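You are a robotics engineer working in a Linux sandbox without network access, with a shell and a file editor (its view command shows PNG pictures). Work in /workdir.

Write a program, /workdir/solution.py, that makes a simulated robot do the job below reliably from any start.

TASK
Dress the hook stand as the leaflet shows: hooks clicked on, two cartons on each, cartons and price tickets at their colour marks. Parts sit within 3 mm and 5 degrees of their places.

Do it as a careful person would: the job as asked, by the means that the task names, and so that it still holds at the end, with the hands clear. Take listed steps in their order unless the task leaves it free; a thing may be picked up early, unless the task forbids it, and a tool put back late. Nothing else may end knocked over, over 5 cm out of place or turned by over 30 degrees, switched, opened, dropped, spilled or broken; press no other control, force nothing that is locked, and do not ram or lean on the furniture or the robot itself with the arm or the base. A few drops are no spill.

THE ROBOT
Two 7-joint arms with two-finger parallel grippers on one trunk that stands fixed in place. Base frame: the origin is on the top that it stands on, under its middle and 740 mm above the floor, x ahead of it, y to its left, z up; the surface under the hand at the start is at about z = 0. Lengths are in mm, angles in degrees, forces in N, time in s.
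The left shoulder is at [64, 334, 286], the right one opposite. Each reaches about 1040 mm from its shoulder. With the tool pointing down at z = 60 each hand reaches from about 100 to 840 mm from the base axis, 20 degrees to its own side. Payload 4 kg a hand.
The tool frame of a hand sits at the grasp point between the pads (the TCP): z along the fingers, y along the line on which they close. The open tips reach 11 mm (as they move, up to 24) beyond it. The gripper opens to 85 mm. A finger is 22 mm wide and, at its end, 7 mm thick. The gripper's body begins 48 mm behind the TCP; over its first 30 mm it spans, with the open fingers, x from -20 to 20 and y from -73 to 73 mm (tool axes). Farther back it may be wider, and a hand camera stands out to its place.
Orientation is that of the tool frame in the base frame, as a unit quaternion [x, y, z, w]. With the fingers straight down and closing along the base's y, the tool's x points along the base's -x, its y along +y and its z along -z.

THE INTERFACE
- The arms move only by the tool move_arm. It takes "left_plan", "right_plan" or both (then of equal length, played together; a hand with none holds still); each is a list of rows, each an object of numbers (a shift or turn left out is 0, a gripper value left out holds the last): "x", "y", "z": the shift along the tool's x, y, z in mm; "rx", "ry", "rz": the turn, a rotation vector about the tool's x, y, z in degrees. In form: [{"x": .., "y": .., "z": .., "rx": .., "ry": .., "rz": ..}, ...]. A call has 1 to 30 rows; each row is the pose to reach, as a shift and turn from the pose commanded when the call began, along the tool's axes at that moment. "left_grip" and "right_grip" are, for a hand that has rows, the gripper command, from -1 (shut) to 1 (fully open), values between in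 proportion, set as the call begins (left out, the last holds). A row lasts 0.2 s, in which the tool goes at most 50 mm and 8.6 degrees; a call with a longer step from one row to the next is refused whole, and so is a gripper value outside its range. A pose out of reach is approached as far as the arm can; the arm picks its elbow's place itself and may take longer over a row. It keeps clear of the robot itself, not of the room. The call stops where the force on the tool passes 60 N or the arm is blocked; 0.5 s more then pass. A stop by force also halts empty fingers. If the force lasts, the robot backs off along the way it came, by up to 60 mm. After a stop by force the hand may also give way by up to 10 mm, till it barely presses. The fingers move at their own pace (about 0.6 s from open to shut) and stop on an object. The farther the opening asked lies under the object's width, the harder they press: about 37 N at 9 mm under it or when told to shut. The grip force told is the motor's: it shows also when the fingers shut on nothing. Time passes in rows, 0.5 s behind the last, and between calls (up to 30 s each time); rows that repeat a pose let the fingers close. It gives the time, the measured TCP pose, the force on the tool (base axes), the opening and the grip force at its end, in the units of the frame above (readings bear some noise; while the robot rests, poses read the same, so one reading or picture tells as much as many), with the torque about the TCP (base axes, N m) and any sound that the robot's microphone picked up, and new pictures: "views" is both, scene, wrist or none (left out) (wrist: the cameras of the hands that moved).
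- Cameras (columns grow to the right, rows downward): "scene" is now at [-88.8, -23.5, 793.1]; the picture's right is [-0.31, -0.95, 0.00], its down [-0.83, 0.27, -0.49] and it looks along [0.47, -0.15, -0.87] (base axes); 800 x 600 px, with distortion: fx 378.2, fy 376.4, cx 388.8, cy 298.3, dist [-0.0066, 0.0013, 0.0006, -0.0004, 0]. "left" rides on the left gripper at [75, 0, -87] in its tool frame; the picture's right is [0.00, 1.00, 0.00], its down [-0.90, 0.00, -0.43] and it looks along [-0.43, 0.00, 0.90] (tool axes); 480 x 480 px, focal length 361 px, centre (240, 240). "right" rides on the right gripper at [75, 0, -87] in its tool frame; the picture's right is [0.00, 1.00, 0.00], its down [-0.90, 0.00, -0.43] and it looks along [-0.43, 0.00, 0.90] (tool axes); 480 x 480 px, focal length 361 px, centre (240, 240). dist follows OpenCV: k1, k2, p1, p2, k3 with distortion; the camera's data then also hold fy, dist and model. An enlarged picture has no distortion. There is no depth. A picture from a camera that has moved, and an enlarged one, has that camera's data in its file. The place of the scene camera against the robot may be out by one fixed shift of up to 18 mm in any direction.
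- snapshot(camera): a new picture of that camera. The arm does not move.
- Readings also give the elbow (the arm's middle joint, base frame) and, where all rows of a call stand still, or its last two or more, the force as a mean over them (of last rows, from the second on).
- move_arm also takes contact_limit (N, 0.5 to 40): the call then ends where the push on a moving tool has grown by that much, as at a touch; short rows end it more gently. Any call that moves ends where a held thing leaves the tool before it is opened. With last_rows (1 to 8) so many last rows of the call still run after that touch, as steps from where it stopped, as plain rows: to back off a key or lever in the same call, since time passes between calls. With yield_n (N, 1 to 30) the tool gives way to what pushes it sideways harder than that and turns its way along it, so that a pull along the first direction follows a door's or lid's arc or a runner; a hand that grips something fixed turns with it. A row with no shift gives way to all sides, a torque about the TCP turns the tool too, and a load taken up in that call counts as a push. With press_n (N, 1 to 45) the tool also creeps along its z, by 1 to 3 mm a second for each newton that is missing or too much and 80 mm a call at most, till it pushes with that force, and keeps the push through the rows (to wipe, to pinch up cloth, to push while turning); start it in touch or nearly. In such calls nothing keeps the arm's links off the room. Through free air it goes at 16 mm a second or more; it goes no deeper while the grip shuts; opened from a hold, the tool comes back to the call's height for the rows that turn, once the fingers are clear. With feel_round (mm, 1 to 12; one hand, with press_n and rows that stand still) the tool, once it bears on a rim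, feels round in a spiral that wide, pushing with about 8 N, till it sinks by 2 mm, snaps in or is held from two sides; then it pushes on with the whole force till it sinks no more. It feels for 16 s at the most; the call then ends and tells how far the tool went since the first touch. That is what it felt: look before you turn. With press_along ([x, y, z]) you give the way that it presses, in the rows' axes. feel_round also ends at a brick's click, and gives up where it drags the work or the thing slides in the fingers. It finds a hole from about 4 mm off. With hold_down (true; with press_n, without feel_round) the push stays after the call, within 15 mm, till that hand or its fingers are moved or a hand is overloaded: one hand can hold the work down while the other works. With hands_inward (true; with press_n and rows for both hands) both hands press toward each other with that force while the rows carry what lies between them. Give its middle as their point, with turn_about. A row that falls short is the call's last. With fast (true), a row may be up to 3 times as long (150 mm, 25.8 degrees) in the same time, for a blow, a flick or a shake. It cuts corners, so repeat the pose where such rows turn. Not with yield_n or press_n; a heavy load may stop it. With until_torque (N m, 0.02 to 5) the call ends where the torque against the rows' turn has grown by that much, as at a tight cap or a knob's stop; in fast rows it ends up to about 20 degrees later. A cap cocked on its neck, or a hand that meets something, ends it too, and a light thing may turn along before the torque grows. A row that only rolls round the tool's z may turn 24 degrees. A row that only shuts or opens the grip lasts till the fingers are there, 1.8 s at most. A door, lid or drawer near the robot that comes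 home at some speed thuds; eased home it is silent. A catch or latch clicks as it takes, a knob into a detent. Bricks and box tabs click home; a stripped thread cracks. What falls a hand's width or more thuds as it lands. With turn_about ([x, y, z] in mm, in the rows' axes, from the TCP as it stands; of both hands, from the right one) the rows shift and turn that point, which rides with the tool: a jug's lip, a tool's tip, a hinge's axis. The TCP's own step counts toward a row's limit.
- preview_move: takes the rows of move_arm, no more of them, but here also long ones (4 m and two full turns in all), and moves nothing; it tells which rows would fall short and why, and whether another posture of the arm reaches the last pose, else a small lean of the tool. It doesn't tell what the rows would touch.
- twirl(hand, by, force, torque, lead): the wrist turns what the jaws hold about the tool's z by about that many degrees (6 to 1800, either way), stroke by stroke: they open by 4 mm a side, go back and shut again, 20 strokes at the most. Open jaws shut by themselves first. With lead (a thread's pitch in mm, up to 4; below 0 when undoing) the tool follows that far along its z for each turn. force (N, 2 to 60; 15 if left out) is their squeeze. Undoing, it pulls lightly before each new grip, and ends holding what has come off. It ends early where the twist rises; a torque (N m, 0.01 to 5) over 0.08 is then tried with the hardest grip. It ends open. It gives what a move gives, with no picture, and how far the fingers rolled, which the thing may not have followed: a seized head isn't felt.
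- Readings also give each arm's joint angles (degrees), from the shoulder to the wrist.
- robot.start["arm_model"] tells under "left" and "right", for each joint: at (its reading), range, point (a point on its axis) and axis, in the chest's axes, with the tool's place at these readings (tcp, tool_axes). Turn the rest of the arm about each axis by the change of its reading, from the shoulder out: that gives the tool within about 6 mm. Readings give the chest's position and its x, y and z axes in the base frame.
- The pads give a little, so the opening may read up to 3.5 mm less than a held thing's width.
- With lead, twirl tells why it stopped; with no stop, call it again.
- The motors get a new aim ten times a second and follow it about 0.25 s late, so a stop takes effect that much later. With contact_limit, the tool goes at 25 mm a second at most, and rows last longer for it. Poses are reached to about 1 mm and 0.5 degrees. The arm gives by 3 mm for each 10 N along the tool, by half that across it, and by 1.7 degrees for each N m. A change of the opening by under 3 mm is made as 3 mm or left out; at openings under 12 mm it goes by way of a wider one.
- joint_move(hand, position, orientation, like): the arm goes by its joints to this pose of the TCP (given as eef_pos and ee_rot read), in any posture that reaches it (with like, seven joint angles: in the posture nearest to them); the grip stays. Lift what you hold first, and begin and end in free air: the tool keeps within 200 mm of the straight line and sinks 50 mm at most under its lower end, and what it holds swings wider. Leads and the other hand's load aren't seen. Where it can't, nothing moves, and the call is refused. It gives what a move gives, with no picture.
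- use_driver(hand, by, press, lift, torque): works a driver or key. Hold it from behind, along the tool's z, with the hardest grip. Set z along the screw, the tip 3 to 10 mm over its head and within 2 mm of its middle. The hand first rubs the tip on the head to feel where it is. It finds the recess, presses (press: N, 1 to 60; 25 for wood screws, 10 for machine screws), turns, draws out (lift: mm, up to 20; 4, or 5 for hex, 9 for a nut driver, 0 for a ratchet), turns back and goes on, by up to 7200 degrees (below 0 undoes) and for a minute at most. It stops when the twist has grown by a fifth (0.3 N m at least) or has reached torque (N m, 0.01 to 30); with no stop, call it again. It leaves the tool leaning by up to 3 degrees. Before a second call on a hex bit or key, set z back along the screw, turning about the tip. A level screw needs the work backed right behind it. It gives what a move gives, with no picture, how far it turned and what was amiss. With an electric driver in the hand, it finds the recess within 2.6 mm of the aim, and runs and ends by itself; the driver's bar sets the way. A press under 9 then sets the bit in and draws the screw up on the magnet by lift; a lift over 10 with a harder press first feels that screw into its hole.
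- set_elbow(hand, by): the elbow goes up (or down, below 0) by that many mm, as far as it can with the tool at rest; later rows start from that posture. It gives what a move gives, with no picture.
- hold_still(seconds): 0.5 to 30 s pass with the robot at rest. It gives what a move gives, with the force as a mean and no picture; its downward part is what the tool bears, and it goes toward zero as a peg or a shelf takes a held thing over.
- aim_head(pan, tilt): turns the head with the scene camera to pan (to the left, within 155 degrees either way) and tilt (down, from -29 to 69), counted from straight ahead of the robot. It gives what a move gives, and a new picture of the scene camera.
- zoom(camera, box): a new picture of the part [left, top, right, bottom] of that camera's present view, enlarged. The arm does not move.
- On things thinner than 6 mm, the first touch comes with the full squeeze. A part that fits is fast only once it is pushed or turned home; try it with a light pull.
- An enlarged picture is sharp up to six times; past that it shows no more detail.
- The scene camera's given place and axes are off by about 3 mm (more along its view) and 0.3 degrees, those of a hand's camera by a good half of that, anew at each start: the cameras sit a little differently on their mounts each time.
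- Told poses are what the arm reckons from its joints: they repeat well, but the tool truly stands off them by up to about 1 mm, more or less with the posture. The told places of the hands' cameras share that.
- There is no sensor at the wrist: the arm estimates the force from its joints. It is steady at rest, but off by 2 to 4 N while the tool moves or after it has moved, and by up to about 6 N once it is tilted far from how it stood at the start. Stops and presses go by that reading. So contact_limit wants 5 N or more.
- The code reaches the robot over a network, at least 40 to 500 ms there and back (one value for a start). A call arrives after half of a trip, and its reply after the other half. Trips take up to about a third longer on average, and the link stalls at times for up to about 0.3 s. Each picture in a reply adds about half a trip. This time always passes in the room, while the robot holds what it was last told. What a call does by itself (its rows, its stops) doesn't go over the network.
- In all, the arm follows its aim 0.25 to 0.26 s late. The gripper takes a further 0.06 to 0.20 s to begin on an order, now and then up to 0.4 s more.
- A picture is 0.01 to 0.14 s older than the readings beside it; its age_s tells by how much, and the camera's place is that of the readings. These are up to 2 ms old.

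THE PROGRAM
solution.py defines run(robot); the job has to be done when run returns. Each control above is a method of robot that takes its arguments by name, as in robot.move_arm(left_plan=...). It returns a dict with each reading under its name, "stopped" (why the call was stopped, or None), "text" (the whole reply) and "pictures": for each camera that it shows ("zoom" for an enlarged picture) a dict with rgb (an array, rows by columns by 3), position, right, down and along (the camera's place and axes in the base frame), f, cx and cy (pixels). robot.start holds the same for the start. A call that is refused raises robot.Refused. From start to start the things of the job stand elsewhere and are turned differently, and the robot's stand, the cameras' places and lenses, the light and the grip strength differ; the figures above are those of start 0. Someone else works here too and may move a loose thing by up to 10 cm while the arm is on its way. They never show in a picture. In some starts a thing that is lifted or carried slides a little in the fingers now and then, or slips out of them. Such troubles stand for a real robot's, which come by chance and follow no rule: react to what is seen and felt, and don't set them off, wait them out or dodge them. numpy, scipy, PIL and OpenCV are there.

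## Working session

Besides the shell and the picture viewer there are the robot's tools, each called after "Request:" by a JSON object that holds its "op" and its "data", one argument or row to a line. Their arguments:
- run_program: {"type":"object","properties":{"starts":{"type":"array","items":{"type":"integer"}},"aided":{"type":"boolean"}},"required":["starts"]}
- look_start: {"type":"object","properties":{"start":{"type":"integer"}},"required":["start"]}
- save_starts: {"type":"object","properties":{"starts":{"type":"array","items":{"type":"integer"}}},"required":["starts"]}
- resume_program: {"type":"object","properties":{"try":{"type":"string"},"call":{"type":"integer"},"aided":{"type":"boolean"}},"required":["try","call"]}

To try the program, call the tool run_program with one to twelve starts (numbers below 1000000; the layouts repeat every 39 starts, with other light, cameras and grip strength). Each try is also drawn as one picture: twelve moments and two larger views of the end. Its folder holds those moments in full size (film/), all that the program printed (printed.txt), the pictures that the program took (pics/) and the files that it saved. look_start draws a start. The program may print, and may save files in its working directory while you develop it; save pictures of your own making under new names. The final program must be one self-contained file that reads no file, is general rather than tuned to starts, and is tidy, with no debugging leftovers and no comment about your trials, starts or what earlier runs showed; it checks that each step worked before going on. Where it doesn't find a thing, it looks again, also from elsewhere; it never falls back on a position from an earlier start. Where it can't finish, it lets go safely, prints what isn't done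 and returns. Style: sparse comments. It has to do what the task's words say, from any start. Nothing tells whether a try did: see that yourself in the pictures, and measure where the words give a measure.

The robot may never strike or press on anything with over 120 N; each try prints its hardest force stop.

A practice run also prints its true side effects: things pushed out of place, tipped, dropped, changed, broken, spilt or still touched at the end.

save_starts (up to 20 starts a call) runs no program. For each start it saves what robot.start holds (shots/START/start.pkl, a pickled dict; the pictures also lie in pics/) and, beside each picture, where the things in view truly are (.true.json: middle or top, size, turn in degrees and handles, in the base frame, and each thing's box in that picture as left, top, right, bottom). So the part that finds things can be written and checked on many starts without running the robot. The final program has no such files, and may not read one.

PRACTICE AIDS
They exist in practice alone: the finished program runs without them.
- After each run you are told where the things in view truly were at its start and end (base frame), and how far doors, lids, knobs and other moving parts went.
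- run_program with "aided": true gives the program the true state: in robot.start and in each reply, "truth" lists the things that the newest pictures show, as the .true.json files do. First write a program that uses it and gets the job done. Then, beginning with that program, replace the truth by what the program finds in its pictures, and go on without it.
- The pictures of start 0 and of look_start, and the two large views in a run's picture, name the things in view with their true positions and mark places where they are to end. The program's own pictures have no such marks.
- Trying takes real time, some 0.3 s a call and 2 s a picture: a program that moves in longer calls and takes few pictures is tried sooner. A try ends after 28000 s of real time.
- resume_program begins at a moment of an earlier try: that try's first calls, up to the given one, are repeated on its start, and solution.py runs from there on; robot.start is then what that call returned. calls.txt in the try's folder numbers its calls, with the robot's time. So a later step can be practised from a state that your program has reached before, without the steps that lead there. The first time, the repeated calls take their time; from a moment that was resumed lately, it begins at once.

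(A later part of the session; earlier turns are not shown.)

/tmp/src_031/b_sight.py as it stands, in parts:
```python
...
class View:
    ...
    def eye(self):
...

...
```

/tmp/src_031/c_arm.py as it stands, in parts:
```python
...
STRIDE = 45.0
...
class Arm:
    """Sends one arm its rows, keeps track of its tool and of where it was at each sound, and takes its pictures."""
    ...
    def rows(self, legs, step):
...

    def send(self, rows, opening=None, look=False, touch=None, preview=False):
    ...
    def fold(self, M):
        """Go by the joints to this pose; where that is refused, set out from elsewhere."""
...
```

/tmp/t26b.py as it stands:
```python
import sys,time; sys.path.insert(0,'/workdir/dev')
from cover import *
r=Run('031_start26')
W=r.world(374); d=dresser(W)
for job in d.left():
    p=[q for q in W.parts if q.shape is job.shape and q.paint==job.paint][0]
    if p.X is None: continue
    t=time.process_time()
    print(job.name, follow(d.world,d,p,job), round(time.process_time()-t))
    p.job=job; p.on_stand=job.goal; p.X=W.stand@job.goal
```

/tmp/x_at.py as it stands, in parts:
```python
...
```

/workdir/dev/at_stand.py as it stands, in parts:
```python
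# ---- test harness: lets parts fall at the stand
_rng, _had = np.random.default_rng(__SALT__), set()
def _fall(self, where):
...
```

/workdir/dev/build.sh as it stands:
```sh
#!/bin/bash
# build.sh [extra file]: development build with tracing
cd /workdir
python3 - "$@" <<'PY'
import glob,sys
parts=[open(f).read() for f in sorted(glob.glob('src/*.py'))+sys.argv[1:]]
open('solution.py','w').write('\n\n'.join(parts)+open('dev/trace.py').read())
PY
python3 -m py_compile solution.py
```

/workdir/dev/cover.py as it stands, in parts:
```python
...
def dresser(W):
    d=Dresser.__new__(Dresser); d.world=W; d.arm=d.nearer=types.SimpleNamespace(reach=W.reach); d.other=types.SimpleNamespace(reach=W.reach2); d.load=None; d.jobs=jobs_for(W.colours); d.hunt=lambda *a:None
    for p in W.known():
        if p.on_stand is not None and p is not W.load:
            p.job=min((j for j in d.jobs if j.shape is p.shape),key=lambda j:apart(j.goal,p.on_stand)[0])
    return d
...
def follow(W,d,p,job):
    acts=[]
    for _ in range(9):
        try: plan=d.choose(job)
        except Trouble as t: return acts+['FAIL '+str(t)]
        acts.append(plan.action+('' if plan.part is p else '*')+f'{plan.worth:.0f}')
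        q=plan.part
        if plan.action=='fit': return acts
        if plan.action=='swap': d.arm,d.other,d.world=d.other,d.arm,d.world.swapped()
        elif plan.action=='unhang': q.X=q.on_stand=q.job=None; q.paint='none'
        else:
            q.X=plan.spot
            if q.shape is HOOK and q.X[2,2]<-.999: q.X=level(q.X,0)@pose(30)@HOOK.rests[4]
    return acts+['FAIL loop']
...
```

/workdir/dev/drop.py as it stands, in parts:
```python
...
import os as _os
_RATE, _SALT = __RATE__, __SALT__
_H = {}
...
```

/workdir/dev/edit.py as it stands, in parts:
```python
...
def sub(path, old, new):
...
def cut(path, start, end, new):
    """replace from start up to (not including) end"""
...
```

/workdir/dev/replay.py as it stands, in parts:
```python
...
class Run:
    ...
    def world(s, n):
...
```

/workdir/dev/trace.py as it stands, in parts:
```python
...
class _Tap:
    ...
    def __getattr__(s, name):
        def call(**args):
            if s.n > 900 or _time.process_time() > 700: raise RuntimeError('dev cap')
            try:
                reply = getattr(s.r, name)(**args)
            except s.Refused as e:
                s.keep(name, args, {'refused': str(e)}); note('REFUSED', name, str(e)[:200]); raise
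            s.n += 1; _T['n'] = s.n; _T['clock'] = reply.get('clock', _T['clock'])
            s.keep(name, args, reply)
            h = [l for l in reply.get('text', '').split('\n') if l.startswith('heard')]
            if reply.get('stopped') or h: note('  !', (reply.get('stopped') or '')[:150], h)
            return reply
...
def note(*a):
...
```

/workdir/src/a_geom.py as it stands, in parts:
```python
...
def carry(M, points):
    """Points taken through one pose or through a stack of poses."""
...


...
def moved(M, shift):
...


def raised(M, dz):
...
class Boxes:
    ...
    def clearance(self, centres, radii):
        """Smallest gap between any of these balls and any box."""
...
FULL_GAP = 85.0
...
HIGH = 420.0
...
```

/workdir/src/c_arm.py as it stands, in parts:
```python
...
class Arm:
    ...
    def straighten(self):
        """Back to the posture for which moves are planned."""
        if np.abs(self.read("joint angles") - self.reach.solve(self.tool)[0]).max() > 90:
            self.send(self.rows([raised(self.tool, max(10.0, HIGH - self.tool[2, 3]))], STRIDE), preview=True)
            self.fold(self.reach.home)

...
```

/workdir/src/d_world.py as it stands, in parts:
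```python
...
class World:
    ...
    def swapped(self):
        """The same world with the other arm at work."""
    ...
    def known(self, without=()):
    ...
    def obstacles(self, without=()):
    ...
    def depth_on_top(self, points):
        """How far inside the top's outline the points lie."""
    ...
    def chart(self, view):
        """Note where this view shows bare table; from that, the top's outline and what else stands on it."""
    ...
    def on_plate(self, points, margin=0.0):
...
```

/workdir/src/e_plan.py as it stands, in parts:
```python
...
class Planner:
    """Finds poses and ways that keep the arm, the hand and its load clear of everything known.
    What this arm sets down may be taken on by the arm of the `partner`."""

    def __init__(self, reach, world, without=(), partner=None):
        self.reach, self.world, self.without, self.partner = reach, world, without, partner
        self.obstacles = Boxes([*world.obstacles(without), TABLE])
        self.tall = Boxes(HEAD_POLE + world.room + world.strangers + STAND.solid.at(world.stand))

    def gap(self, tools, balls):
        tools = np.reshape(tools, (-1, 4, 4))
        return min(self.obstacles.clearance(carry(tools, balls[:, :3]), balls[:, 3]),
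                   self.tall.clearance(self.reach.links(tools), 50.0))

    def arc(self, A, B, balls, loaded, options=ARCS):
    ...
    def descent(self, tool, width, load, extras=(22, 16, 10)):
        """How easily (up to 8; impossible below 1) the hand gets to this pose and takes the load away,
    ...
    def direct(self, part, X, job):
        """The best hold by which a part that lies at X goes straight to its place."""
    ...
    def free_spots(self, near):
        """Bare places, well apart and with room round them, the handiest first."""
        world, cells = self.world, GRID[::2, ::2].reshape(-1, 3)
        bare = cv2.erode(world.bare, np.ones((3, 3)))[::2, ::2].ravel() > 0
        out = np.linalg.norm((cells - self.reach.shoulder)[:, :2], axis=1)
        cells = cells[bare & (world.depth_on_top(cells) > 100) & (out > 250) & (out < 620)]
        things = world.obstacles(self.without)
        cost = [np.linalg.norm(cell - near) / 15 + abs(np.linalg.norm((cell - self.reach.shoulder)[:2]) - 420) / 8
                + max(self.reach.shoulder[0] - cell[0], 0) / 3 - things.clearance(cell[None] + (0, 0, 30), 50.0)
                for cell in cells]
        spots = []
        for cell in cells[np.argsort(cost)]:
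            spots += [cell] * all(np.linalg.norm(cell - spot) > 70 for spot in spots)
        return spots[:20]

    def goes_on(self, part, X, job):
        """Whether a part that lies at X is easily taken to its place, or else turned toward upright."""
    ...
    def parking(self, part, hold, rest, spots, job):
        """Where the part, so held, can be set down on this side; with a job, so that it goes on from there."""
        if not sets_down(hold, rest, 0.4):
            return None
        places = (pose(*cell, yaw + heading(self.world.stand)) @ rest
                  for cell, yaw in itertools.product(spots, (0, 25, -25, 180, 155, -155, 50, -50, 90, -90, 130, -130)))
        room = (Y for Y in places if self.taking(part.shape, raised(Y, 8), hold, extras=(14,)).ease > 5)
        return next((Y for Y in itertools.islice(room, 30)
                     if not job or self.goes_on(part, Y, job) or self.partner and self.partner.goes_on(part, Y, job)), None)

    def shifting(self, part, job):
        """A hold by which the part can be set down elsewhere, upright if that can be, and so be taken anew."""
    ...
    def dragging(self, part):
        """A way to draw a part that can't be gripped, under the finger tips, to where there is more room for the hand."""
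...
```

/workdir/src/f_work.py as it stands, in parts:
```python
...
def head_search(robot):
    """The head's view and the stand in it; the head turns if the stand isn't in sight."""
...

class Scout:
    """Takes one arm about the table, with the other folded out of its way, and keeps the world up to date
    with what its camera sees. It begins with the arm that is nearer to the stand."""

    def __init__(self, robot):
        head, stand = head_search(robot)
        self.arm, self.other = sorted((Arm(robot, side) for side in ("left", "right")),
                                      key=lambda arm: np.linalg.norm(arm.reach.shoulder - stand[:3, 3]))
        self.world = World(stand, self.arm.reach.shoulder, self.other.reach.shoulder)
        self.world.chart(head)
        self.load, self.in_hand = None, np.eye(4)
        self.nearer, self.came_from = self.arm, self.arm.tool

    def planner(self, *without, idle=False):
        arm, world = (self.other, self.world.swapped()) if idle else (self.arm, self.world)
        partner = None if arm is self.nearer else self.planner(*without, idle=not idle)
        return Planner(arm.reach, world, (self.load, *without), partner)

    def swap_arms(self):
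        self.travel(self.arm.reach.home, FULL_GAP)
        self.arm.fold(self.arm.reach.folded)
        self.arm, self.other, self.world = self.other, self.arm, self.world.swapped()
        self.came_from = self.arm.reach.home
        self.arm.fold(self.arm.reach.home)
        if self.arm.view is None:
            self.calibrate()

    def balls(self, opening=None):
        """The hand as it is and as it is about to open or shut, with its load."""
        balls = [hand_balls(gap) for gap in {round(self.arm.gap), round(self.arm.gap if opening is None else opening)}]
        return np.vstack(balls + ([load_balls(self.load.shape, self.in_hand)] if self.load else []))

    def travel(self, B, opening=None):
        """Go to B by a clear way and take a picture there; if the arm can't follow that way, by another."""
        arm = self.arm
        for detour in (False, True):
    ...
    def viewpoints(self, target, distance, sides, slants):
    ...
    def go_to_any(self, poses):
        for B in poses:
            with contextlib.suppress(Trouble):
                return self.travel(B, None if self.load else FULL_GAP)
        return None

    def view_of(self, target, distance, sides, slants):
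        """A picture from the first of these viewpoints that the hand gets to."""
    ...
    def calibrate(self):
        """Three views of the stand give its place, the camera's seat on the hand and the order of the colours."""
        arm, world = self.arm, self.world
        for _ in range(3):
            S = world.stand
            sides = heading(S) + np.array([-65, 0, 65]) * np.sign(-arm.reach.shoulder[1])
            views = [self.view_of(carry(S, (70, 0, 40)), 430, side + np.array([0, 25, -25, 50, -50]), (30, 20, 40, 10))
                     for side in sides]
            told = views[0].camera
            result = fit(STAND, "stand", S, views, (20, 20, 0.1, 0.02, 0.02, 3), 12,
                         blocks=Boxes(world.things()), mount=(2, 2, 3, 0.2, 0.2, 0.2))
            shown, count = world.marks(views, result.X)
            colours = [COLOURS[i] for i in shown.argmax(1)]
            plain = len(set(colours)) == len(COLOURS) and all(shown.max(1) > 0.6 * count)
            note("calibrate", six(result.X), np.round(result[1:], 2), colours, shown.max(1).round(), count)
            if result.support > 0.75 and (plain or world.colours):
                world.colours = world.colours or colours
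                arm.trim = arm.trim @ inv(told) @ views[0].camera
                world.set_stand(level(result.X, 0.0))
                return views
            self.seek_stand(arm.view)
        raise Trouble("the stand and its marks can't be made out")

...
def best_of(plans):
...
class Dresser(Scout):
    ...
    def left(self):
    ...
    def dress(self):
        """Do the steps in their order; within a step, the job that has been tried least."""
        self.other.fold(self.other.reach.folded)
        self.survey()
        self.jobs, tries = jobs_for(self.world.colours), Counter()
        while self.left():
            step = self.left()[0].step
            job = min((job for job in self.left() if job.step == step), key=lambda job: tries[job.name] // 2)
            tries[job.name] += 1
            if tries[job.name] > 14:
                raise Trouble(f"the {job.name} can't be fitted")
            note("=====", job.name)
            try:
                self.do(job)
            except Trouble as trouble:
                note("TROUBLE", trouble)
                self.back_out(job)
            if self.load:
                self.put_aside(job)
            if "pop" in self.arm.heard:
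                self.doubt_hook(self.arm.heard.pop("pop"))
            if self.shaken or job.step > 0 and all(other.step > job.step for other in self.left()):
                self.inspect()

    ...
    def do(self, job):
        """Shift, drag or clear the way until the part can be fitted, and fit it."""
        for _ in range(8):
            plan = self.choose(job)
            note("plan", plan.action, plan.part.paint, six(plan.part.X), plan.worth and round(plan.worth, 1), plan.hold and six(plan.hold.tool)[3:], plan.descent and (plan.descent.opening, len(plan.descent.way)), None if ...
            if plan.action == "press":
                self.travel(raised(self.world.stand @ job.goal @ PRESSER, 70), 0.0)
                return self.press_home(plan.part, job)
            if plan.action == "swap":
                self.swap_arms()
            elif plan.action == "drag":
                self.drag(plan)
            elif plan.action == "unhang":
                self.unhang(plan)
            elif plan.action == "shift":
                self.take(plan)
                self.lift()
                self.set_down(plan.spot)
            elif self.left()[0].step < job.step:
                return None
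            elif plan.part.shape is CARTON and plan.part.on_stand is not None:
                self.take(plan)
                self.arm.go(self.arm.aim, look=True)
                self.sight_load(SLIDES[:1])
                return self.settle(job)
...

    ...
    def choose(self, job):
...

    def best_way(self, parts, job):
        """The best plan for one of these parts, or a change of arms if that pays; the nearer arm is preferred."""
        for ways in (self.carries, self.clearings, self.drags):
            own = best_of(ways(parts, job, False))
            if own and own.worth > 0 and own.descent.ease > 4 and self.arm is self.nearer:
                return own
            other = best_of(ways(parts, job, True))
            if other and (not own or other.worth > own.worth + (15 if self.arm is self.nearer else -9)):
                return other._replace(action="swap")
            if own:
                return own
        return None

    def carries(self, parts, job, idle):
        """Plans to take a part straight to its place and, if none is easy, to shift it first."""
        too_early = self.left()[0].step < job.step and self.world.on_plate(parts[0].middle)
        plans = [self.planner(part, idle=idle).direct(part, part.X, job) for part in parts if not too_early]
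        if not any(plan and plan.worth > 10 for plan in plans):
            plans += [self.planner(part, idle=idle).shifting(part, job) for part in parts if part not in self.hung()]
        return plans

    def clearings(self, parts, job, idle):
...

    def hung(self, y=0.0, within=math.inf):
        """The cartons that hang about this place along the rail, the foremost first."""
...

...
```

```bash
cd /workdir && export OMP_NUM_THREADS=1 && python3 - <<'EOF'
import sys; sys.path.insert(0,'dev')
from edit import *
sub(C,'''            self.send(self.rows([raised(self.tool, max(10.0, HIGH - self.tool[2, 3]))], STRIDE), preview=True)
''','''            up = raised(self.tool, max(10.0, HIGH - self.tool[2, 3]))
            for share in (0.0, 0.1, 0.25):
                with contextlib.suppress(OutOfReach):
                    self.send(self.rows([moved(up, share * (self.reach.home - up)[:3, 3])], STRIDE), preview=True)
                    break
''')
sub(E,'''    What this arm sets down may be taken on by the arm of the `partner`."""

    def __init__(self, reach, world, without=(), partner=None):
        self.reach, self.world, self.without, self.partner = reach, world, without, partner
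''','''    What this arm sets down is taken on by the arm of the `taker`, if that is another."""

    def __init__(self, reach, world, without=(), taker=None):
        self.reach, self.world, self.without, self.taker = reach, world, without, taker or self
''')
cut(E,'''        out = np.linalg.norm((cells - self.reach.shoulder)[:, :2], axis=1)
        cells = cells[bare''','''        spots = []
''','''        out = np.array([np.linalg.norm((cells - arm.reach.shoulder)[:, :2], axis=1) for arm in (self, self.taker)])
        good = bare & (world.depth_on_top(cells) > 100) & (out.min(0) > 250) & (out.mean(0) < 620) & (out.max(0) < 720)
        cells, out, things = cells[good], out[:, good], world.obstacles(self.without)
        cost = np.linalg.norm(cells - near, axis=1) / 15 + np.abs(out - 420).mean(0) / 8
        cost += np.maximum(self.reach.shoulder[0] - cells[:, 0], 0) / 3
        cost -= [things.clearance(cell[None] + (0, 0, 30), 50.0) for cell in cells]
''')
sub(E,'''        return next((Y for Y in itertools.islice(room, 30)
                     if not job or self.goes_on(part, Y, job) or self.partner and self.partner.goes_on(part, Y, job)), None)''',
'''        return next((Y for Y in itertools.islice(room, 30) if not job or self.taker.goes_on(part, Y, job)), None)''')
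cut(F,'''class Scout:''','''    def balls(self''','''class Scout:
    """Takes one arm about the table, with the other folded out of its way, and keeps the world up to date
    with what its camera sees. The arm that is nearer to the stand does the work; the farther one only fetches."""

    def __init__(self, robot):
        head, stand = head_search(robot)
        self.nearer, self.farther = sorted((Arm(robot, side) for side in ("left", "right")),
                                           key=lambda arm: np.linalg.norm(arm.reach.shoulder - stand[:3, 3]))
        self.world = World(stand, self.nearer.reach.shoulder, self.farther.reach.shoulder)
        self.world.chart(head)
        self.load, self.in_hand = None, np.eye(4)
        self.arm, self.came_from = self.nearer, self.nearer.tool

    def planner(self, *without, arm=None):
        arm = arm or self.arm
        taker = None if arm is self.nearer else self.planner(*without, arm=self.nearer)
        return Planner(arm.reach, self.world if arm is self.arm else self.world.swapped(), (self.load, *without), taker)

    def use(self, arm):
        if arm is not self.arm:
            self.travel(self.arm.reach.home, FULL_GAP)
            self.arm.fold(self.arm.reach.folded)
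            self.arm, self.world, self.came_from = arm, self.world.swapped(), arm.reach.home
            arm.fold(arm.reach.home)
            if arm.view is None:
                self.calibrate()

''')
sub(F,'''            views = [self.view_of(carry(S, (70, 0, 40)), 430, side + np.array([0, 25, -25, 50, -50]), (30, 20, 40, 10))
                     for side in sides]
            told''','''            choices = (self.viewpoints(carry(S, (70, 0, 40)), 430, side + np.array([0, 25, -25, 50, -50]), (30, 20, 40, 10))
                       for side in sides)
            views = list(filter(None, map(self.go_to_any, choices)))
            if not views:
                break
            told''')
sub(F,"self.other.fold(self.other.reach.folded)","self.farther.fold(self.farther.reach.folded)")
sub(F,'''            plan = self.choose(job)
''','''            self.use(self.nearer)
            plan = self.choose(job)
''')
sub(F,'''            if plan.action == "swap":
                self.swap_arms()
            elif plan.action == "drag":''','''            if plan.action == "drag":''')
sub(F,'''            elif plan.action == "shift":
''','''            elif plan.action in ("shift", "fetch"):
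                self.use(self.farther if plan.action == "fetch" else self.nearer)
''')
cut(F,'''    def best_way(self''','''    def hung(self''','''    def best_way(self, parts, job):
        """The best plan for one of these parts: straight to its place; else to shift it, if need be with the other arm;
        else to shift a neighbour; else to drag it."""
        loose = [part for part in parts if part not in self.hung()]
        too_early = self.left()[0].step < job.step and self.world.on_plate(parts[0].middle)
        plan = best_of(self.planner(part).direct(part, part.X, job) for part in parts if not too_early)
        if plan is None or plan.worth <= 10:
            plan = best_of([plan, *(self.planner(part).shifting(part, job) for part in loose)])
        if plan is None or plan.descent.ease < 3:
            fetch = best_of(self.planner(part, arm=self.farther).shifting(part, job) for part in loose)
            plan = best_of([plan, fetch and fetch._replace(action="fetch", worth=fetch.worth - 4)])
        return plan or best_of(self.clearings(loose, job)) or best_of(self.planner(part).dragging(part) for part in loose)

    def clearings(self, parts, job):
        for part, other in itertools.product(parts, self.world.known(parts)):
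            if other.on_stand is None and np.linalg.norm(other.middle - part.middle) < 160:
                planner = self.planner(part, other)
                if planner.direct(part, part.X, job) or planner.shifting(part, job):
                    yield self.planner(other).shifting(other, None)

''')
sub(F,'''            with contextlib.suppress(Trouble):
                views.append(self.view_of(carry(S, (60, y, 90))''','''            with contextlib.suppress(Trouble):
                self.use(self.nearer)
                views.append(self.view_of(carry(S, (60, y, 90))''')
sub('dev/cover.py',"d.other=types","d.farther=types")
sub('dev/cover.py',"""        if plan.action=='swap': d.arm,d.other,d.world=d.other,d.arm,d.world.swapped()
        elif plan""","""        if plan""")
EOF
grep -n "self.other\|idle\|partner" src/*.py; python3 /tmp/t26b.py
cat > dev/swap.py <<'EOF'
# ---- test harness: has the farther arm fetch some parts
_best1, _S = Dresser.best_way, dict(names=[], done=set())
def _best(self, parts, job):
    if job.name not in _S['names']: _S['names'].append(job.name)
    n = len(_S['names'])
    if n in (2, 6, 11, 15) and n not in _S['done']:
        _S['done'].add(n)
        fetch = best_of(self.planner(part, arm=self.farther).shifting(part, job) for part in parts if part not in self.hung())
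        if fetch: return fetch._replace(action="fetch")
        note('HARNESS no fetch')
    return _best1(self, parts, job)
Dresser.best_way = _best
EOF
sed -e "s/__RATE__/(0,0,0,0.08)/; s/__SALT__/11/" dev/drop.py > /tmp/drop_h.py; sed -e "s/__P__/(0.15,0.1,0.1,0.1)/; s/__SALT__/11/g" dev/at_stand.py > /tmp/x_at.py
dev/build.sh /tmp/drop_h.py /tmp/x_at.py dev/swap.py; rm -rf /tmp/src_033; cp -r src /tmp/src_033
```

```text
red ticket ['fit24'] 0
green ticket ['shift2', 'fit24'] 2
blue ticket ['fit15'] 2
yellow ticket ['fit22'] 0
```

```bash
cd /workdir && sed -i 's/s.n > 900 or _time.process_time() > 700/s.n > 1200 or _time.process_time() > 1000/' dev/trace.py && dev/build.sh /tmp/drop_h.py /tmp/x_at.py dev/swap.py
```

```text
(no output)
```

Request:
{"op": "run_program", "data": {
  "starts": [19,26,13,32,0,7,5,9,16,21,28,35],
  "aided": true
}}

```text
start 19: the program ran to its end; ended at 1191 s after 562 calls; force stops 0; side effects: none; picture: runs/033_start19/film.png
truly, at the start (base frame, mm): plaster carton middle [357.0, -197.0, 49.0], turned -171.0 degrees; plaster carton middle [180.0, 671.0, 49.0], turned -94.0 degrees; plaster ticket middle [77.0, 507.0, 27.0], turned 67.0 degrees; floss carton middle [378.0, 564.0, 49.0], turned 79.0 degrees; floss carton middle [255.0, -307.0, 49.0], turned -64.0 degrees; floss ticket middle [143.0, 478.0, 27.0], turned 67.0 degrees; bud carton middle [365.0, -280.0, 49.0], turned 83.0 degrees; bud carton middle [244.0, 598.0, 49.0], turned 37.0 degrees; bud ticket middle [43.0, 521.0, 27.0], turned 67.0 degrees; hair tie carton middle [275.0, 686.0, 49.0], turned -134.0 degrees; hair tie carton middle [262.0, -212.0, 49.0], turned -141.0 degrees; hair tie ticket middle [110.0, 493.0,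 27.0], turned 67.0 degrees; loop hook middle [293.0, -111.0, 11.0], turned 88.0 degrees; loop hook middle [138.0, -58.0, 11.0], turned 59.0 degrees; loop hook middle [125.0, -164.0, 11.0], turned 62.0 degrees; loop hook middle [279.0, 460.0, 11.0], turned 73.0 degrees
truly, at the end (base frame, mm): plaster carton middle [182.0, 71.0, 116.0], turned 90.0 degrees; plaster carton middle [210.0, 70.0, 119.0], turned -90.0 degrees; plaster ticket middle [273.0, 71.0, 31.0], turned -89.0 degrees; floss carton middle [210.0, 158.0, 119.0], turned -90.0 degrees; floss carton middle [182.0, 157.0, 116.0], turned -90.0 degrees; floss ticket middle [273.0, 157.0, 31.0], turned 90.0 degrees; bud carton middle [181.0, 243.0, 116.0], turned -90.0 degrees; bud carton middle [210.0, 243.0, 119.0], turned -90.0 degrees; bud ticket middle [273.0, 244.0, 31.0], turned -89.0 degrees; hair tie carton middle [211.0, 329.0, 119.0], turned 91.0 degrees; hair tie carton middle [183.0, 329.0, 117.0], turned 90.0 degrees; hair tie ticket middle [273.0, 329.0, 31.0], turned -90.0 degrees; loop hook middle [194.0, 71.0, 165.0], turned 90.0 degrees; loop hook middle [194.0, 329.0, 165.0], turned 90.0 degrees; loop hook middle [194.0, 157.0, 165.0], turned 90.0 degrees; loop hook middle [194.0, 243.0, 165.0], turned 90.0 degrees
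The stand is dressed.
calls 562 clock 1190.7 cpu 106

start 26: the program ran to its end; ended at 1925 s after 945 calls; force stops 0; side effects: ticket ties on the floor; picture: runs/033_start26/film.png
truly, at the start (base frame, mm): plaster carton middle [343.0, -404.0, 49.0], turned -152.0 degrees; plaster carton middle [198.0, 329.0, 49.0], turned -18.0 degrees; plaster ticket middle [-30.0, 102.0, 27.0], turned 98.0 degrees; floss carton middle [323.0, 200.0, 49.0], turned 169.0 degrees; floss carton middle [332.0, -513.0, 49.0], turned 119.0 degrees; floss ticket middle [42.0, 112.0, 27.0], turned 98.0 degrees; bud carton middle [257.0, -494.0, 49.0], turned 144.0 degrees; bud carton middle [158.0, 167.0, 49.0], turned -91.0 degrees; bud ticket middle [-65.0, 97.0, 27.0], turned 98.0 degrees; hair tie carton middle [194.0, 409.0, 49.0], turned 88.0 degrees; hair tie carton middle [92.0, -533.0, 49.0], turned -75.0 degrees; hair tie ticket middle [6.0, 107.0, 27.0], turned 98.0 degrees; loop hook middle [247.0, -416.0, 11.0], turned 97.0 degrees; loop hook middle [228.0, -331.0, 11.0], turned 101.0 degrees; loop hook middle [316.0, 148.0, 11.0], turned 95.0 degrees; hook stand middle [205.0, -100.0, 90.0], turned 90.0 degrees
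truly, at the end (base frame, mm): plaster carton middle [182.0, -229.0, 116.0], turned -90.0 degrees; plaster carton middle [210.0, -228.0, 119.0], turned -90.0 degrees; plaster ticket middle [273.0, -230.0, 31.0], turned 89.0 degrees; floss carton middle [209.0, -143.0, 119.0], turned 90.0 degrees; floss carton middle [182.0, -143.0, 116.0], turned 90.0 degrees; floss ticket middle [273.0, -143.0, 31.0], turned 89.0 degrees; bud carton middle [257.0, -494.0, 49.0], turned 144.0 degrees; bud carton middle [158.0, 167.0, 49.0], turned -91.0 degrees; bud ticket middle [273.0, -56.0, 31.0], turned 90.0 degrees; hair tie carton middle [211.0, 29.0, 119.0], turned -90.0 degrees; hair tie carton middle [182.0, 30.0, 116.0], turned -90.0 degrees; hair tie ticket middle [592.0, 159.0, -738.0], turned -120.0 degrees; loop hook middle [86.0, -31.0, 11.0], turned 140.0 degrees; loop hook middle [194.0, -229.0, 165.0], turned 90.0 degrees; loop hook middle [194.0, 28.0, 165.0], turned 89.0 degrees; loop hook middle [194.0, -143.0, 165.0], turned 89.0 degrees
The stand is dressed.
calls 945 clock 1924.6 cpu 352

start 13: the program ran to its end; ended at 1877 s after 951 calls; force stops 0; side effects: hung ties on the floor; picture: runs/033_start13/film.png
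truly, at the start (base frame, mm): plaster carton middle [487.0, -595.0, 49.0], turned -26.0 degrees; plaster carton middle [446.0, 281.0, 49.0], turned -161.0 degrees; plaster ticket middle [240.0, 35.0, 27.0], turned 101.0 degrees; floss carton middle [460.0, 72.0, 49.0], turned 55.0 degrees; floss carton middle [420.0, -697.0, 49.0], turned 86.0 degrees; floss ticket middle [311.0, 50.0, 27.0], turned 101.0 degrees; bud carton middle [480.0, -688.0, 49.0], turned 16.0 degrees; bud carton middle [241.0, 160.0, 49.0], turned 58.0 degrees; bud ticket middle [205.0, 28.0, 27.0], turned 101.0 degrees; hair tie carton middle [461.0, 189.0, 49.0], turned 113.0 degrees; hair tie carton middle [375.0, -626.0, 49.0], turned 103.0 degrees; hair tie ticket middle [275.0, 42.0, 27.0], turned 101.0 degrees; loop hook middle [463.0, -529.0, 11.0], turned 95.0 degrees; loop hook middle [246.0, -480.0, 11.0], turned 82.0 degrees; loop hook middle [254.0, -577.0, 11.0], turned 123.0 degrees; loop hook middle [480.0, -20.0, 11.0], turned 90.0 degrees
truly, at the end (base frame, mm): plaster carton middle [333.0, -377.0, 116.0], turned -90.0 degrees; plaster carton middle [362.0, -378.0, 119.0], turned 90.0 degrees; plaster ticket middle [424.0, -377.0, 31.0], turned 90.0 degrees; floss carton middle [334.0, -291.0, 117.0], turned 90.0 degrees; floss carton middle [362.0, -292.0, 119.0], turned 90.0 degrees; floss ticket middle [424.0, -291.0, 31.0], turned 89.0 degrees; bud carton middle [361.0, -206.0, 119.0], turned -90.0 degrees; bud carton middle [333.0, -206.0, 117.0], turned 90.0 degrees; bud ticket middle [424.0, -206.0, 31.0], turned 90.0 degrees; hair tie carton middle [333.0, -120.0, 117.0], turned -89.0 degrees; hair tie ticket middle [423.0, -119.0, 31.0], turned 90.0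 degrees; loop hook middle [344.0, -205.0, 165.0], turned 91.0 degrees; loop hook middle [344.0, -291.0, 165.0], turned 91.0 degrees; loop hook middle [345.0, -378.0, 165.0], turned 90.0 degrees; loop hook middle [344.0, -119.0, 165.0], turned 91.0 degrees; hook stand middle [355.0, -248.0, 90.0], turned 90.0 degrees
The stand is dressed.
calls 951 clock 1876.8 cpu 248

start 32: the program ran to its end; ended at 950 s after 485 calls; force stops 0; side effects: none; picture: runs/033_start32/film.png
truly, at the start (base frame, mm): plaster carton middle [482.0, -622.0, 49.0], turned 113.0 degrees; plaster carton middle [359.0, 232.0, 49.0], turned -120.0 degrees; plaster ticket middle [255.0, 7.0, 27.0], turned 83.0 degrees; floss carton middle [432.0, 86.0, 49.0], turned 21.0 degrees; floss carton middle [286.0, -653.0, 49.0], turned -169.0 degrees; floss ticket middle [327.0, -2.0, 27.0], turned 83.0 degrees; bud carton middle [414.0, -798.0, 49.0], turned 122.0 degrees; bud carton middle [292.0, 149.0, 49.0], turned 106.0 degrees; bud ticket middle [220.0, 11.0, 27.0], turned 83.0 degrees; hair tie carton middle [425.0, 168.0, 49.0], turned 77.0 degrees; hair tie carton middle [411.0, -668.0, 49.0], turned -137.0 degrees; hair tie ticket middle [291.0, 3.0, 27.0], turned 83.0 degrees; loop hook middle [477.0, -526.0, 11.0], turned 70.0 degrees; loop hook middle [299.0, -502.0, 11.0], turned 68.0 degrees; loop hook middle [203.0, -586.0, 11.0], turned 73.0 degrees; loop hook middle [414.0, 6.0, 11.0], turned 81.0 degrees
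truly, at the end (base frame, mm): plaster carton middle [360.0, -380.0, 119.0], turned -90.0 degrees; plaster carton middle [332.0, -379.0, 116.0], turned 90.0 degrees; plaster ticket middle [423.0, -378.0, 31.0], turned -89.0 degrees; floss carton middle [360.0, -293.0, 119.0], turned 89.0 degrees; floss carton middle [333.0, -294.0, 117.0], turned -90.0 degrees; floss ticket middle [423.0, -293.0, 31.0], turned 91.0 degrees; bud carton middle [332.0, -207.0, 116.0], turned 90.0 degrees; bud carton middle [360.0, -207.0, 119.0], turned -90.0 degrees; bud ticket middle [423.0, -207.0, 31.0], turned -89.0 degrees; hair tie carton middle [361.0, -121.0, 119.0], turned -90.0 degrees; hair tie carton middle [333.0, -121.0, 117.0], turned -90.0 degrees; hair tie ticket middle [423.0, -120.0, 31.0], turned -89.0 degrees; loop hook middle [344.0, -293.0, 165.0], turned 91.0 degrees; loop hook middle [344.0, -121.0, 165.0], turned 90.0 degrees; loop hook middle [344.0, -379.0, 165.0], turned 91.0 degrees; loop hook middle [344.0, -207.0, 165.0], turned 90.0 degrees
The stand is dressed.
calls 483 clock 949.8 cpu 99

start 0: the program ran to its end; ended at 1264 s after 650 calls; force stops 0; side effects: none; picture: runs/033_start0/film.png
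truly, at the start (base frame, mm): plaster carton middle [433.0, -698.0, 49.0], turned -33.0 degrees; plaster carton middle [294.0, 147.0, 49.0], turned -141.0 degrees; plaster ticket middle [165.0, -24.0, 27.0], turned 69.0 degrees; floss carton middle [437.0, -3.0, 49.0], turned 138.0 degrees; floss carton middle [390.0, -616.0, 49.0], turned -67.0 degrees; floss ticket middle [232.0, -50.0, 27.0], turned 69.0 degrees; bud carton middle [355.0, -726.0, 49.0], turned 159.0 degrees; bud carton middle [355.0, 81.0, 49.0], turned -159.0 degrees; bud ticket middle [132.0, -11.0, 27.0], turned 69.0 degrees; hair tie carton middle [313.0, 249.0, 49.0], turned 47.0 degrees; hair tie carton middle [284.0, -619.0, 49.0], turned 81.0 degrees; hair tie ticket middle [199.0, -37.0, 27.0], turned 69.0 degrees; loop hook middle [413.0, -535.0, 11.0], turned 90.0 degrees; loop hook middle [245.0, -539.0, 11.0], turned 75.0 degrees; loop hook middle [188.0, -618.0, 11.0], turned 97.0 degrees; loop hook middle [365.0, -65.0, 11.0], turned 97.0 degrees
truly, at the end (base frame, mm): plaster carton middle [282.0, -429.0, 116.0], turned 90.0 degrees; plaster carton middle [311.0, -428.0, 119.0], turned 90.0 degrees; plaster ticket middle [373.0, -429.0, 31.0], turned 90.0 degrees; floss carton middle [283.0, -343.0, 117.0], turned 90.0 degrees; floss carton middle [310.0, -342.0, 119.0], turned -90.0 degrees; floss ticket middle [373.0, -343.0, 31.0], turned -89.0 degrees; bud carton middle [283.0, -257.0, 117.0], turned 90.0 degrees; bud carton middle [310.0, -257.0, 119.0], turned 90.0 degrees; bud ticket middle [373.0, -256.0, 31.0], turned -89.0 degrees; hair tie carton middle [282.0, -171.0, 116.0], turned -90.0 degrees; hair tie carton middle [310.0, -170.0, 119.0], turned 90.0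 degrees; hair tie ticket middle [373.0, -171.0, 31.0], turned 90.0 degrees; loop hook middle [294.0, -343.0, 165.0], turned 90.0 degrees; loop hook middle [294.0, -171.0, 165.0], turned 90.0 degrees; loop hook middle [294.0, -257.0, 165.0], turned 89.0 degrees; loop hook middle [294.0, -429.0, 165.0], turned 90.0 degrees
The stand is dressed.
calls 650 clock 1264.2 cpu 162

start 7: the program ran to its end; ended at 1081 s after 566 calls; force stops 0; side effects: none; picture: runs/033_start7/film.png
truly, at the start (base frame, mm): plaster carton middle [420.0, -636.0, 49.0], turned 163.0 degrees; plaster carton middle [239.0, 128.0, 49.0], turned -178.0 degrees; plaster ticket middle [126.0, -2.0, 27.0], turned 125.0 degrees; floss carton middle [468.0, 0.0, 49.0], turned -77.0 degrees; floss ticket middle [186.0, 39.0, 27.0], turned 125.0 degrees; bud carton middle [286.0, -787.0, 49.0], turned 23.0 degrees; bud carton middle [430.0, 140.0, 49.0], turned -122.0 degrees; bud ticket middle [97.0, -23.0, 27.0], turned 125.0 degrees; hair tie carton middle [496.0, 92.0, 49.0], turned 61.0 degrees; hair tie carton middle [319.0, -647.0, 49.0], turned 93.0 degrees; hair tie ticket middle [156.0, 18.0, 27.0], turned 125.0 degrees; loop hook middle [479.0, -532.0, 11.0], turned 87.0 degrees; loop hook middle [316.0, -475.0, 11.0], turned 90.0 degrees; loop hook middle [230.0, -537.0, 11.0], turned 85.0 degrees; loop hook middle [349.0, -1.0, 11.0], turned 97.0 degrees; hook stand middle [355.0, -250.0, 90.0], turned 90.0 degrees
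truly, at the end (base frame, mm): plaster carton middle [333.0, -380.0, 117.0], turned 90.0 degrees; plaster carton middle [361.0, -379.0, 119.0], turned 90.0 degrees; plaster ticket middle [423.0, -378.0, 31.0], turned 90.0 degrees; floss carton middle [333.0, -293.0, 117.0], turned 90.0 degrees; floss carton middle [360.0, -293.0, 119.0], turned -90.0 degrees; floss ticket middle [423.0, -293.0, 31.0], turned 90.0 degrees; bud carton middle [333.0, -207.0, 117.0], turned 90.0 degrees; bud carton middle [360.0, -207.0, 119.0], turned 90.0 degrees; bud ticket middle [423.0, -207.0, 31.0], turned -90.0 degrees; hair tie carton middle [362.0, -121.0, 119.0], turned -90.0 degrees; hair tie carton middle [333.0, -121.0, 117.0], turned 90.0 degrees; hair tie ticket middle [423.0, -120.0, 31.0], turned 91.0 degrees; loop hook middle [344.0, -121.0, 165.0], turned 90.0 degrees; loop hook middle [344.0, -207.0, 165.0], turned 90.0 degrees; loop hook middle [344.0, -379.0, 165.0], turned 90.0 degrees; loop hook middle [344.0, -293.0, 165.0], turned 90.0 degrees
The stand is dressed.
calls 566 clock 1080.7 cpu 122

start 5: the program ran to its end; ended at 1418 s after 607 calls; force stops 0; side effects: none; picture: runs/033_start5/film.png
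truly, at the start (base frame, mm): plaster carton middle [386.0, -636.0, 49.0], turned -117.0 degrees; plaster carton middle [272.0, 233.0, 49.0], turned -46.0 degrees; plaster ticket middle [103.0, -150.0, 27.0], turned 110.0 degrees; floss carton middle [416.0, 53.0, 49.0], turned -39.0 degrees; floss carton middle [377.0, -711.0, 49.0], turned 58.0 degrees; floss ticket middle [171.0, -125.0, 27.0], turned 110.0 degrees; bud carton middle [285.0, -879.0, 49.0], turned -42.0 degrees; bud carton middle [264.0, 69.0, 49.0], turned -40.0 degrees; bud ticket middle [69.0, -162.0, 27.0], turned 110.0 degrees; hair tie carton middle [400.0, 194.0, 49.0], turned 67.0 degrees; hair tie carton middle [207.0, -707.0, 49.0], turned 68.0 degrees; hair tie ticket middle [137.0, -137.0, 27.0], turned 110.0 degrees; loop hook middle [407.0, -540.0, 11.0], turned 79.0 degrees; loop hook middle [329.0, -35.0, 11.0], turned 115.0 degrees; hook stand middle [305.0, -300.0, 90.0], turned 90.0 degrees
truly, at the end (base frame, mm): plaster carton middle [311.0, -428.0, 119.0], turned -90.0 degrees; plaster carton middle [282.0, -429.0, 116.0], turned 90.0 degrees; plaster ticket middle [373.0, -429.0, 31.0], turned 91.0 degrees; floss carton middle [311.0, -342.0, 119.0], turned -90.0 degrees; floss carton middle [283.0, -343.0, 117.0], turned 89.0 degrees; floss ticket middle [373.0, -342.0, 31.0], turned 91.0 degrees; bud carton middle [311.0, -257.0, 119.0], turned -90.0 degrees; bud carton middle [283.0, -256.0, 117.0], turned -90.0 degrees; bud ticket middle [373.0, -257.0, 31.0], turned 91.0 degrees; hair tie carton middle [283.0, -171.0, 116.0], turned -90.0 degrees; hair tie carton middle [311.0, -171.0, 119.0], turned -90.0 degrees; hair tie ticket middle [373.0, -171.0, 31.0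], turned 90.0 degrees; loop hook middle [294.0, -343.0, 165.0], turned 90.0 degrees; loop hook middle [294.0, -171.0, 165.0], turned 90.0 degrees; loop hook middle [294.0, -257.0, 166.0], turned 90.0 degrees; hook stand middle [305.0, -300.0, 90.0], turned 90.0 degrees
The stand is dressed.
calls 607 clock 1417.3 cpu 126

start 9: the program ran to its end; ended at 1489 s after 657 calls; force stops 0; side effects: none; picture: runs/033_start9/film.png
truly, at the start (base frame, mm): plaster carton middle [435.0, -631.0, 49.0], turned 145.0 degrees; plaster carton middle [272.0, 130.0, 49.0], turned -62.0 degrees; plaster ticket middle [131.0, -10.0, 27.0], turned 64.0 degrees; floss carton middle [464.0, 113.0, 49.0], turned 54.0 degrees; floss carton middle [308.0, -694.0, 49.0], turned 57.0 degrees; floss ticket middle [196.0, -41.0, 27.0], turned 64.0 degrees; bud carton middle [417.0, -758.0, 49.0], turned 55.0 degrees; bud carton middle [363.0, 123.0, 49.0], turned -94.0 degrees; bud ticket middle [98.0, 6.0, 27.0], turned 64.0 degrees; hair tie carton middle [455.0, 217.0, 49.0], turned 57.0 degrees; hair tie carton middle [332.0, -625.0, 49.0], turned 157.0 degrees; hair tie ticket middle [163.0, -25.0, 27.0], turned 64.0 degrees; loop hook middle [488.0, -498.0, 11.0], turned 99.0 degrees; loop hook middle [263.0, -495.0, 11.0], turned 118.0 degrees; loop hook middle [395.0, 25.0, 11.0], turned 104.0 degrees; hook stand middle [355.0, -250.0, 90.0], turned 90.0 degrees
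truly, at the end (base frame, mm): plaster carton middle [361.0, -379.0, 119.0], turned 90.0 degrees; plaster carton middle [333.0, -379.0, 117.0], turned -90.0 degrees; plaster ticket middle [423.0, -380.0, 31.0], turned 89.0 degrees; floss carton middle [332.0, -293.0, 116.0], turned 90.0 degrees; floss carton middle [360.0, -292.0, 119.0], turned 90.0 degrees; floss ticket middle [423.0, -293.0, 31.0], turned -91.0 degrees; bud carton middle [332.0, -207.0, 116.0], turned 90.0 degrees; bud carton middle [361.0, -207.0, 119.0], turned -89.0 degrees; bud ticket middle [423.0, -207.0, 31.0], turned -90.0 degrees; hair tie carton middle [332.0, -121.0, 116.0], turned -90.0 degrees; hair tie carton middle [360.0, -121.0, 119.0], turned 90.0 degrees; hair tie ticket middle [423.0, -121.0, 31.0], turned 90.0 degrees; loop hook middle [344.0, -379.0, 165.0], turned 90.0 degrees; loop hook middle [344.0, -207.0, 165.0], turned 90.0 degrees; loop hook middle [344.0, -121.0, 165.0], turned 90.0 degrees; loop hook middle [344.0, -293.0, 165.0], turned 90.0 degrees
The stand is dressed.
calls 657 clock 1488.9 cpu 155

start 16: the program ran to its end; ended at 1544 s after 635 calls; force stops 0; side effects: none; picture: runs/033_start16/film.png
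truly, at the start (base frame, mm): plaster carton middle [384.0, -493.0, 49.0], turned -166.0 degrees; plaster carton middle [116.0, 232.0, 49.0], turned -80.0 degrees; plaster ticket middle [118.0, 83.0, 27.0], turned 110.0 degrees; floss carton middle [294.0, 225.0, 49.0], turned 55.0 degrees; floss carton middle [342.0, -629.0, 49.0], turned 31.0 degrees; floss ticket middle [186.0, 108.0, 27.0], turned 110.0 degrees; bud carton middle [410.0, -558.0, 49.0], turned -91.0 degrees; bud carton middle [255.0, 120.0, 49.0], turned 87.0 degrees; bud ticket middle [85.0, 71.0, 27.0], turned 110.0 degrees; hair tie carton middle [386.0, 264.0, 49.0], turned -41.0 degrees; hair tie carton middle [245.0, -532.0, 49.0], turned -19.0 degrees; hair tie ticket middle [152.0, 96.0, 27.0], turned 110.0 degrees; loop hook middle [369.0, -435.0, 11.0], turned 90.0 degrees; loop hook middle [258.0, -461.0, 11.0], turned 91.0 degrees; loop hook middle [86.0, -482.0, 11.0], turned 126.0 degrees; loop hook middle [347.0, 99.0, 11.0], turned 125.0 degrees
truly, at the end (base frame, mm): plaster carton middle [233.0, -329.0, 116.0], turned -90.0 degrees; plaster carton middle [260.0, -329.0, 119.0], turned -90.0 degrees; plaster ticket middle [324.0, -328.0, 31.0], turned 90.0 degrees; floss carton middle [232.0, -243.0, 116.0], turned -90.0 degrees; floss carton middle [260.0, -243.0, 119.0], turned 90.0 degrees; floss ticket middle [323.0, -243.0, 31.0], turned 91.0 degrees; bud carton middle [259.0, -157.0, 119.0], turned 90.0 degrees; bud carton middle [233.0, -157.0, 117.0], turned 90.0 degrees; bud ticket middle [105.0, 130.0, 6.0], turned 178.0 degrees; hair tie carton middle [261.0, -71.0, 119.0], turned 90.0 degrees; hair tie carton middle [233.0, -71.0, 117.0], turned 90.0 degrees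; hair tie ticket middle [323.0, -70.0, 31.0], turned 91.0 degrees; loop hook middle [244.0, -243.0, 165.0], turned 90.0 degrees; loop hook middle [244.0, -157.0, 165.0], turned 90.0 degrees; loop hook middle [244.0, -71.0, 165.0], turned 91.0 degrees; loop hook middle [244.0, -329.0, 165.0], turned 90.0 degrees
The stand is dressed.
calls 635 clock 1543.5 cpu 183

start 21: the program ran to its end; ended at 841 s after 444 calls; force stops 0; side effects: none; picture: runs/033_start21/film.png
truly, at the start (base frame, mm): plaster carton middle [384.0, -610.0, 49.0], turned -68.0 degrees; plaster carton middle [214.0, 208.0, 49.0], turned 79.0 degrees; plaster ticket middle [133.0, 20.0, 27.0], turned 100.0 degrees; floss carton middle [349.0, 130.0, 49.0], turned -77.0 degrees; floss ticket middle [204.0, 33.0, 27.0], turned 100.0 degrees; bud carton middle [338.0, -737.0, 49.0], turned -70.0 degrees; bud carton middle [257.0, 134.0, 49.0], turned -110.0 degrees; bud ticket middle [98.0, 13.0, 27.0], turned 100.0 degrees; hair tie carton middle [385.0, 206.0, 49.0], turned 72.0 degrees; hair tie carton middle [285.0, -544.0, 49.0], turned -1.0 degrees; hair tie ticket middle [169.0, 26.0, 27.0], turned 100.0 degrees; loop hook middle [377.0, -495.0, 11.0], turned 106.0 degrees; loop hook middle [102.0, -612.0, 11.0], turned 98.0 degrees; loop hook middle [324.0, -6.0, 11.0], turned 88.0 degrees; hook stand middle [255.0, -250.0, 90.0], turned 90.0 degrees
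truly, at the end (base frame, mm): plaster carton middle [260.0, -379.0, 119.0], turned -90.0 degrees; plaster carton middle [232.0, -379.0, 116.0], turned 90.0 degrees; plaster ticket middle [323.0, -379.0, 31.0], turned 89.0 degrees; floss carton middle [261.0, -293.0, 119.0], turned -90.0 degrees; floss carton middle [233.0, -293.0, 117.0], turned 89.0 degrees; floss ticket middle [323.0, -294.0, 31.0], turned 89.0 degrees; bud carton middle [232.0, -208.0, 116.0], turned -90.0 degrees; bud carton middle [260.0, -207.0, 119.0], turned 90.0 degrees; bud ticket middle [323.0, -207.0, 31.0], turned 89.0 degrees; hair tie carton middle [232.0, -121.0, 116.0], turned -90.0 degrees; hair tie carton middle [260.0, -121.0, 119.0], turned 90.0 degrees; hair tie ticket middle [323.0, -122.0, 31.0], turned 89.0 degrees; loop hook middle [244.0, -293.0, 165.0], turned 91.0 degrees; loop hook middle [244.0, -379.0, 165.0], turned 90.0 degrees; loop hook middle [244.0, -207.0, 165.0], turned 90.0 degrees; loop hook middle [244.0, -121.0, 165.0], turned 90.0 degrees
The stand is dressed.
calls 444 clock 841.0 cpu 72

start 28: the program ran to its end; ended at 1501 s after 779 calls; force stops 0; side effects: none; picture: runs/033_start28/film.png
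truly, at the start (base frame, mm): plaster carton middle [413.0, -699.0, 49.0], turned -61.0 degrees; plaster carton middle [244.0, 212.0, 49.0], turned -14.0 degrees; plaster ticket middle [140.0, -9.0, 27.0], turned 79.0 degrees; floss carton middle [428.0, 55.0, 49.0], turned -122.0 degrees; floss carton middle [424.0, -778.0, 49.0], turned 168.0 degrees; floss ticket middle [211.0, -23.0, 27.0], turned 79.0 degrees; bud carton middle [308.0, -812.0, 49.0], turned 80.0 degrees; bud carton middle [303.0, 10.0, 49.0], turned 125.0 degrees; bud ticket middle [105.0, -2.0, 27.0], turned 79.0 degrees; hair tie carton middle [303.0, 122.0, 49.0], turned -95.0 degrees; hair tie carton middle [316.0, -732.0, 49.0], turned -63.0 degrees; hair tie ticket middle [176.0, -16.0, 27.0], turned 79.0 degrees; loop hook middle [412.0, -586.0, 11.0], turned 87.0 degrees; loop hook middle [227.0, -565.0, 11.0], turned 114.0 degrees; loop hook middle [213.0, -648.0, 11.0], turned 67.0 degrees; loop hook middle [364.0, -62.0, 11.0], turned 96.0 degrees
truly, at the end (base frame, mm): plaster carton middle [310.0, -428.0, 119.0], turned -90.0 degrees; plaster carton middle [282.0, -429.0, 116.0], turned -90.0 degrees; plaster ticket middle [373.0, -429.0, 31.0], turned 90.0 degrees; floss carton middle [428.0, 55.0, 49.0], turned -122.0 degrees; floss carton middle [424.0, -778.0, 49.0], turned 168.0 degrees; floss ticket middle [373.0, -343.0, 31.0], turned -90.0 degrees; bud carton middle [310.0, -257.0, 119.0], turned -90.0 degrees; bud carton middle [281.0, -257.0, 116.0], turned -90.0 degrees; bud ticket middle [373.0, -257.0, 31.0], turned -90.0 degrees; hair tie carton middle [303.0, 122.0, 49.0], turned -95.0 degrees; hair tie carton middle [316.0, -732.0, 49.0], turned -63.0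 degrees; hair tie ticket middle [373.0, -171.0, 31.0], turned 89.0 degrees; loop hook middle [-7.0, -124.0, 13.0], turned 43.0 degrees; loop hook middle [294.0, -429.0, 165.0], turned 90.0 degrees; loop hook middle [294.0, -257.0, 165.0], turned 90.0 degrees; loop hook middle [247.0, -181.0, 58.0], turned 57.0 degrees
The stand is dressed.
calls 779 clock 1501.4 cpu 274

start 35: the program did not end by itself; ended at 222 s after 90 calls; force stops 0; side effects: none; picture: runs/033_start35/film.png
truly, at the start (base frame, mm): plaster carton middle [484.0, -530.0, 49.0], turned 91.0 degrees; plaster carton middle [257.0, 355.0, 49.0], turned 111.0 degrees; plaster ticket middle [124.0, -13.0, 27.0], turned 110.0 degrees; floss carton middle [423.0, 290.0, 49.0], turned -129.0 degrees; floss carton middle [441.0, -655.0, 49.0], turned 93.0 degrees; floss ticket middle [192.0, 11.0, 27.0], turned 110.0 degrees; bud carton middle [467.0, -752.0, 49.0], turned -31.0 degrees; bud carton middle [279.0, 151.0, 49.0], turned 130.0 degrees; bud ticket middle [91.0, -25.0, 27.0], turned 110.0 degrees; hair tie carton middle [496.0, 325.0, 49.0], turned 22.0 degrees; hair tie carton middle [385.0, -547.0, 49.0], turned -62.0 degrees; hair tie ticket middle [158.0, -1.0, 27.0], turned 110.0 degrees; loop hook middle [474.0, -451.0, 11.0], turned 100.0 degrees; loop hook middle [307.0, -467.0, 11.0], turned 77.0 degrees; loop hook middle [236.0, -563.0, 11.0], turned 91.0 degrees; loop hook middle [441.0, 104.0, 11.0], turned 88.0 degrees
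truly, at the end (base frame, mm): plaster carton middle [484.0, -530.0, 49.0], turned 91.0 degrees; plaster carton middle [257.0, 355.0, 49.0], turned 111.0 degrees; plaster ticket middle [124.0, -13.0, 27.0], turned 110.0 degrees; floss carton middle [423.0, 290.0, 49.0], turned -129.0 degrees; floss carton middle [441.0, -655.0, 49.0], turned 93.0 degrees; floss ticket middle [192.0, 11.0, 27.0], turned 110.0 degrees; bud carton middle [279.0, 151.0, 49.0], turned 130.0 degrees; bud ticket middle [91.0, -25.0, 27.0], turned 110.0 degrees; hair tie carton middle [496.0, 325.0, 49.0], turned 22.0 degrees; hair tie carton middle [385.0, -547.0, 49.0], turned -62.0 degrees; hair tie ticket middle [158.0, -1.0, 27.0], turned 110.0 degrees; loop hook middle [474.0, -451.0, 11.0], turned 100.0 degrees; loop hook middle [307.0, -467.0, 11.0], turned 77.0 degrees; loop hook middle [236.0, -563.0, 11.0], turned 91.0 degrees; loop hook middle [344.0, -329.0, 166.0], turned 89.0 degrees; hook stand middle [355.0, -200.0, 90.0], turned 90.0 degrees
```

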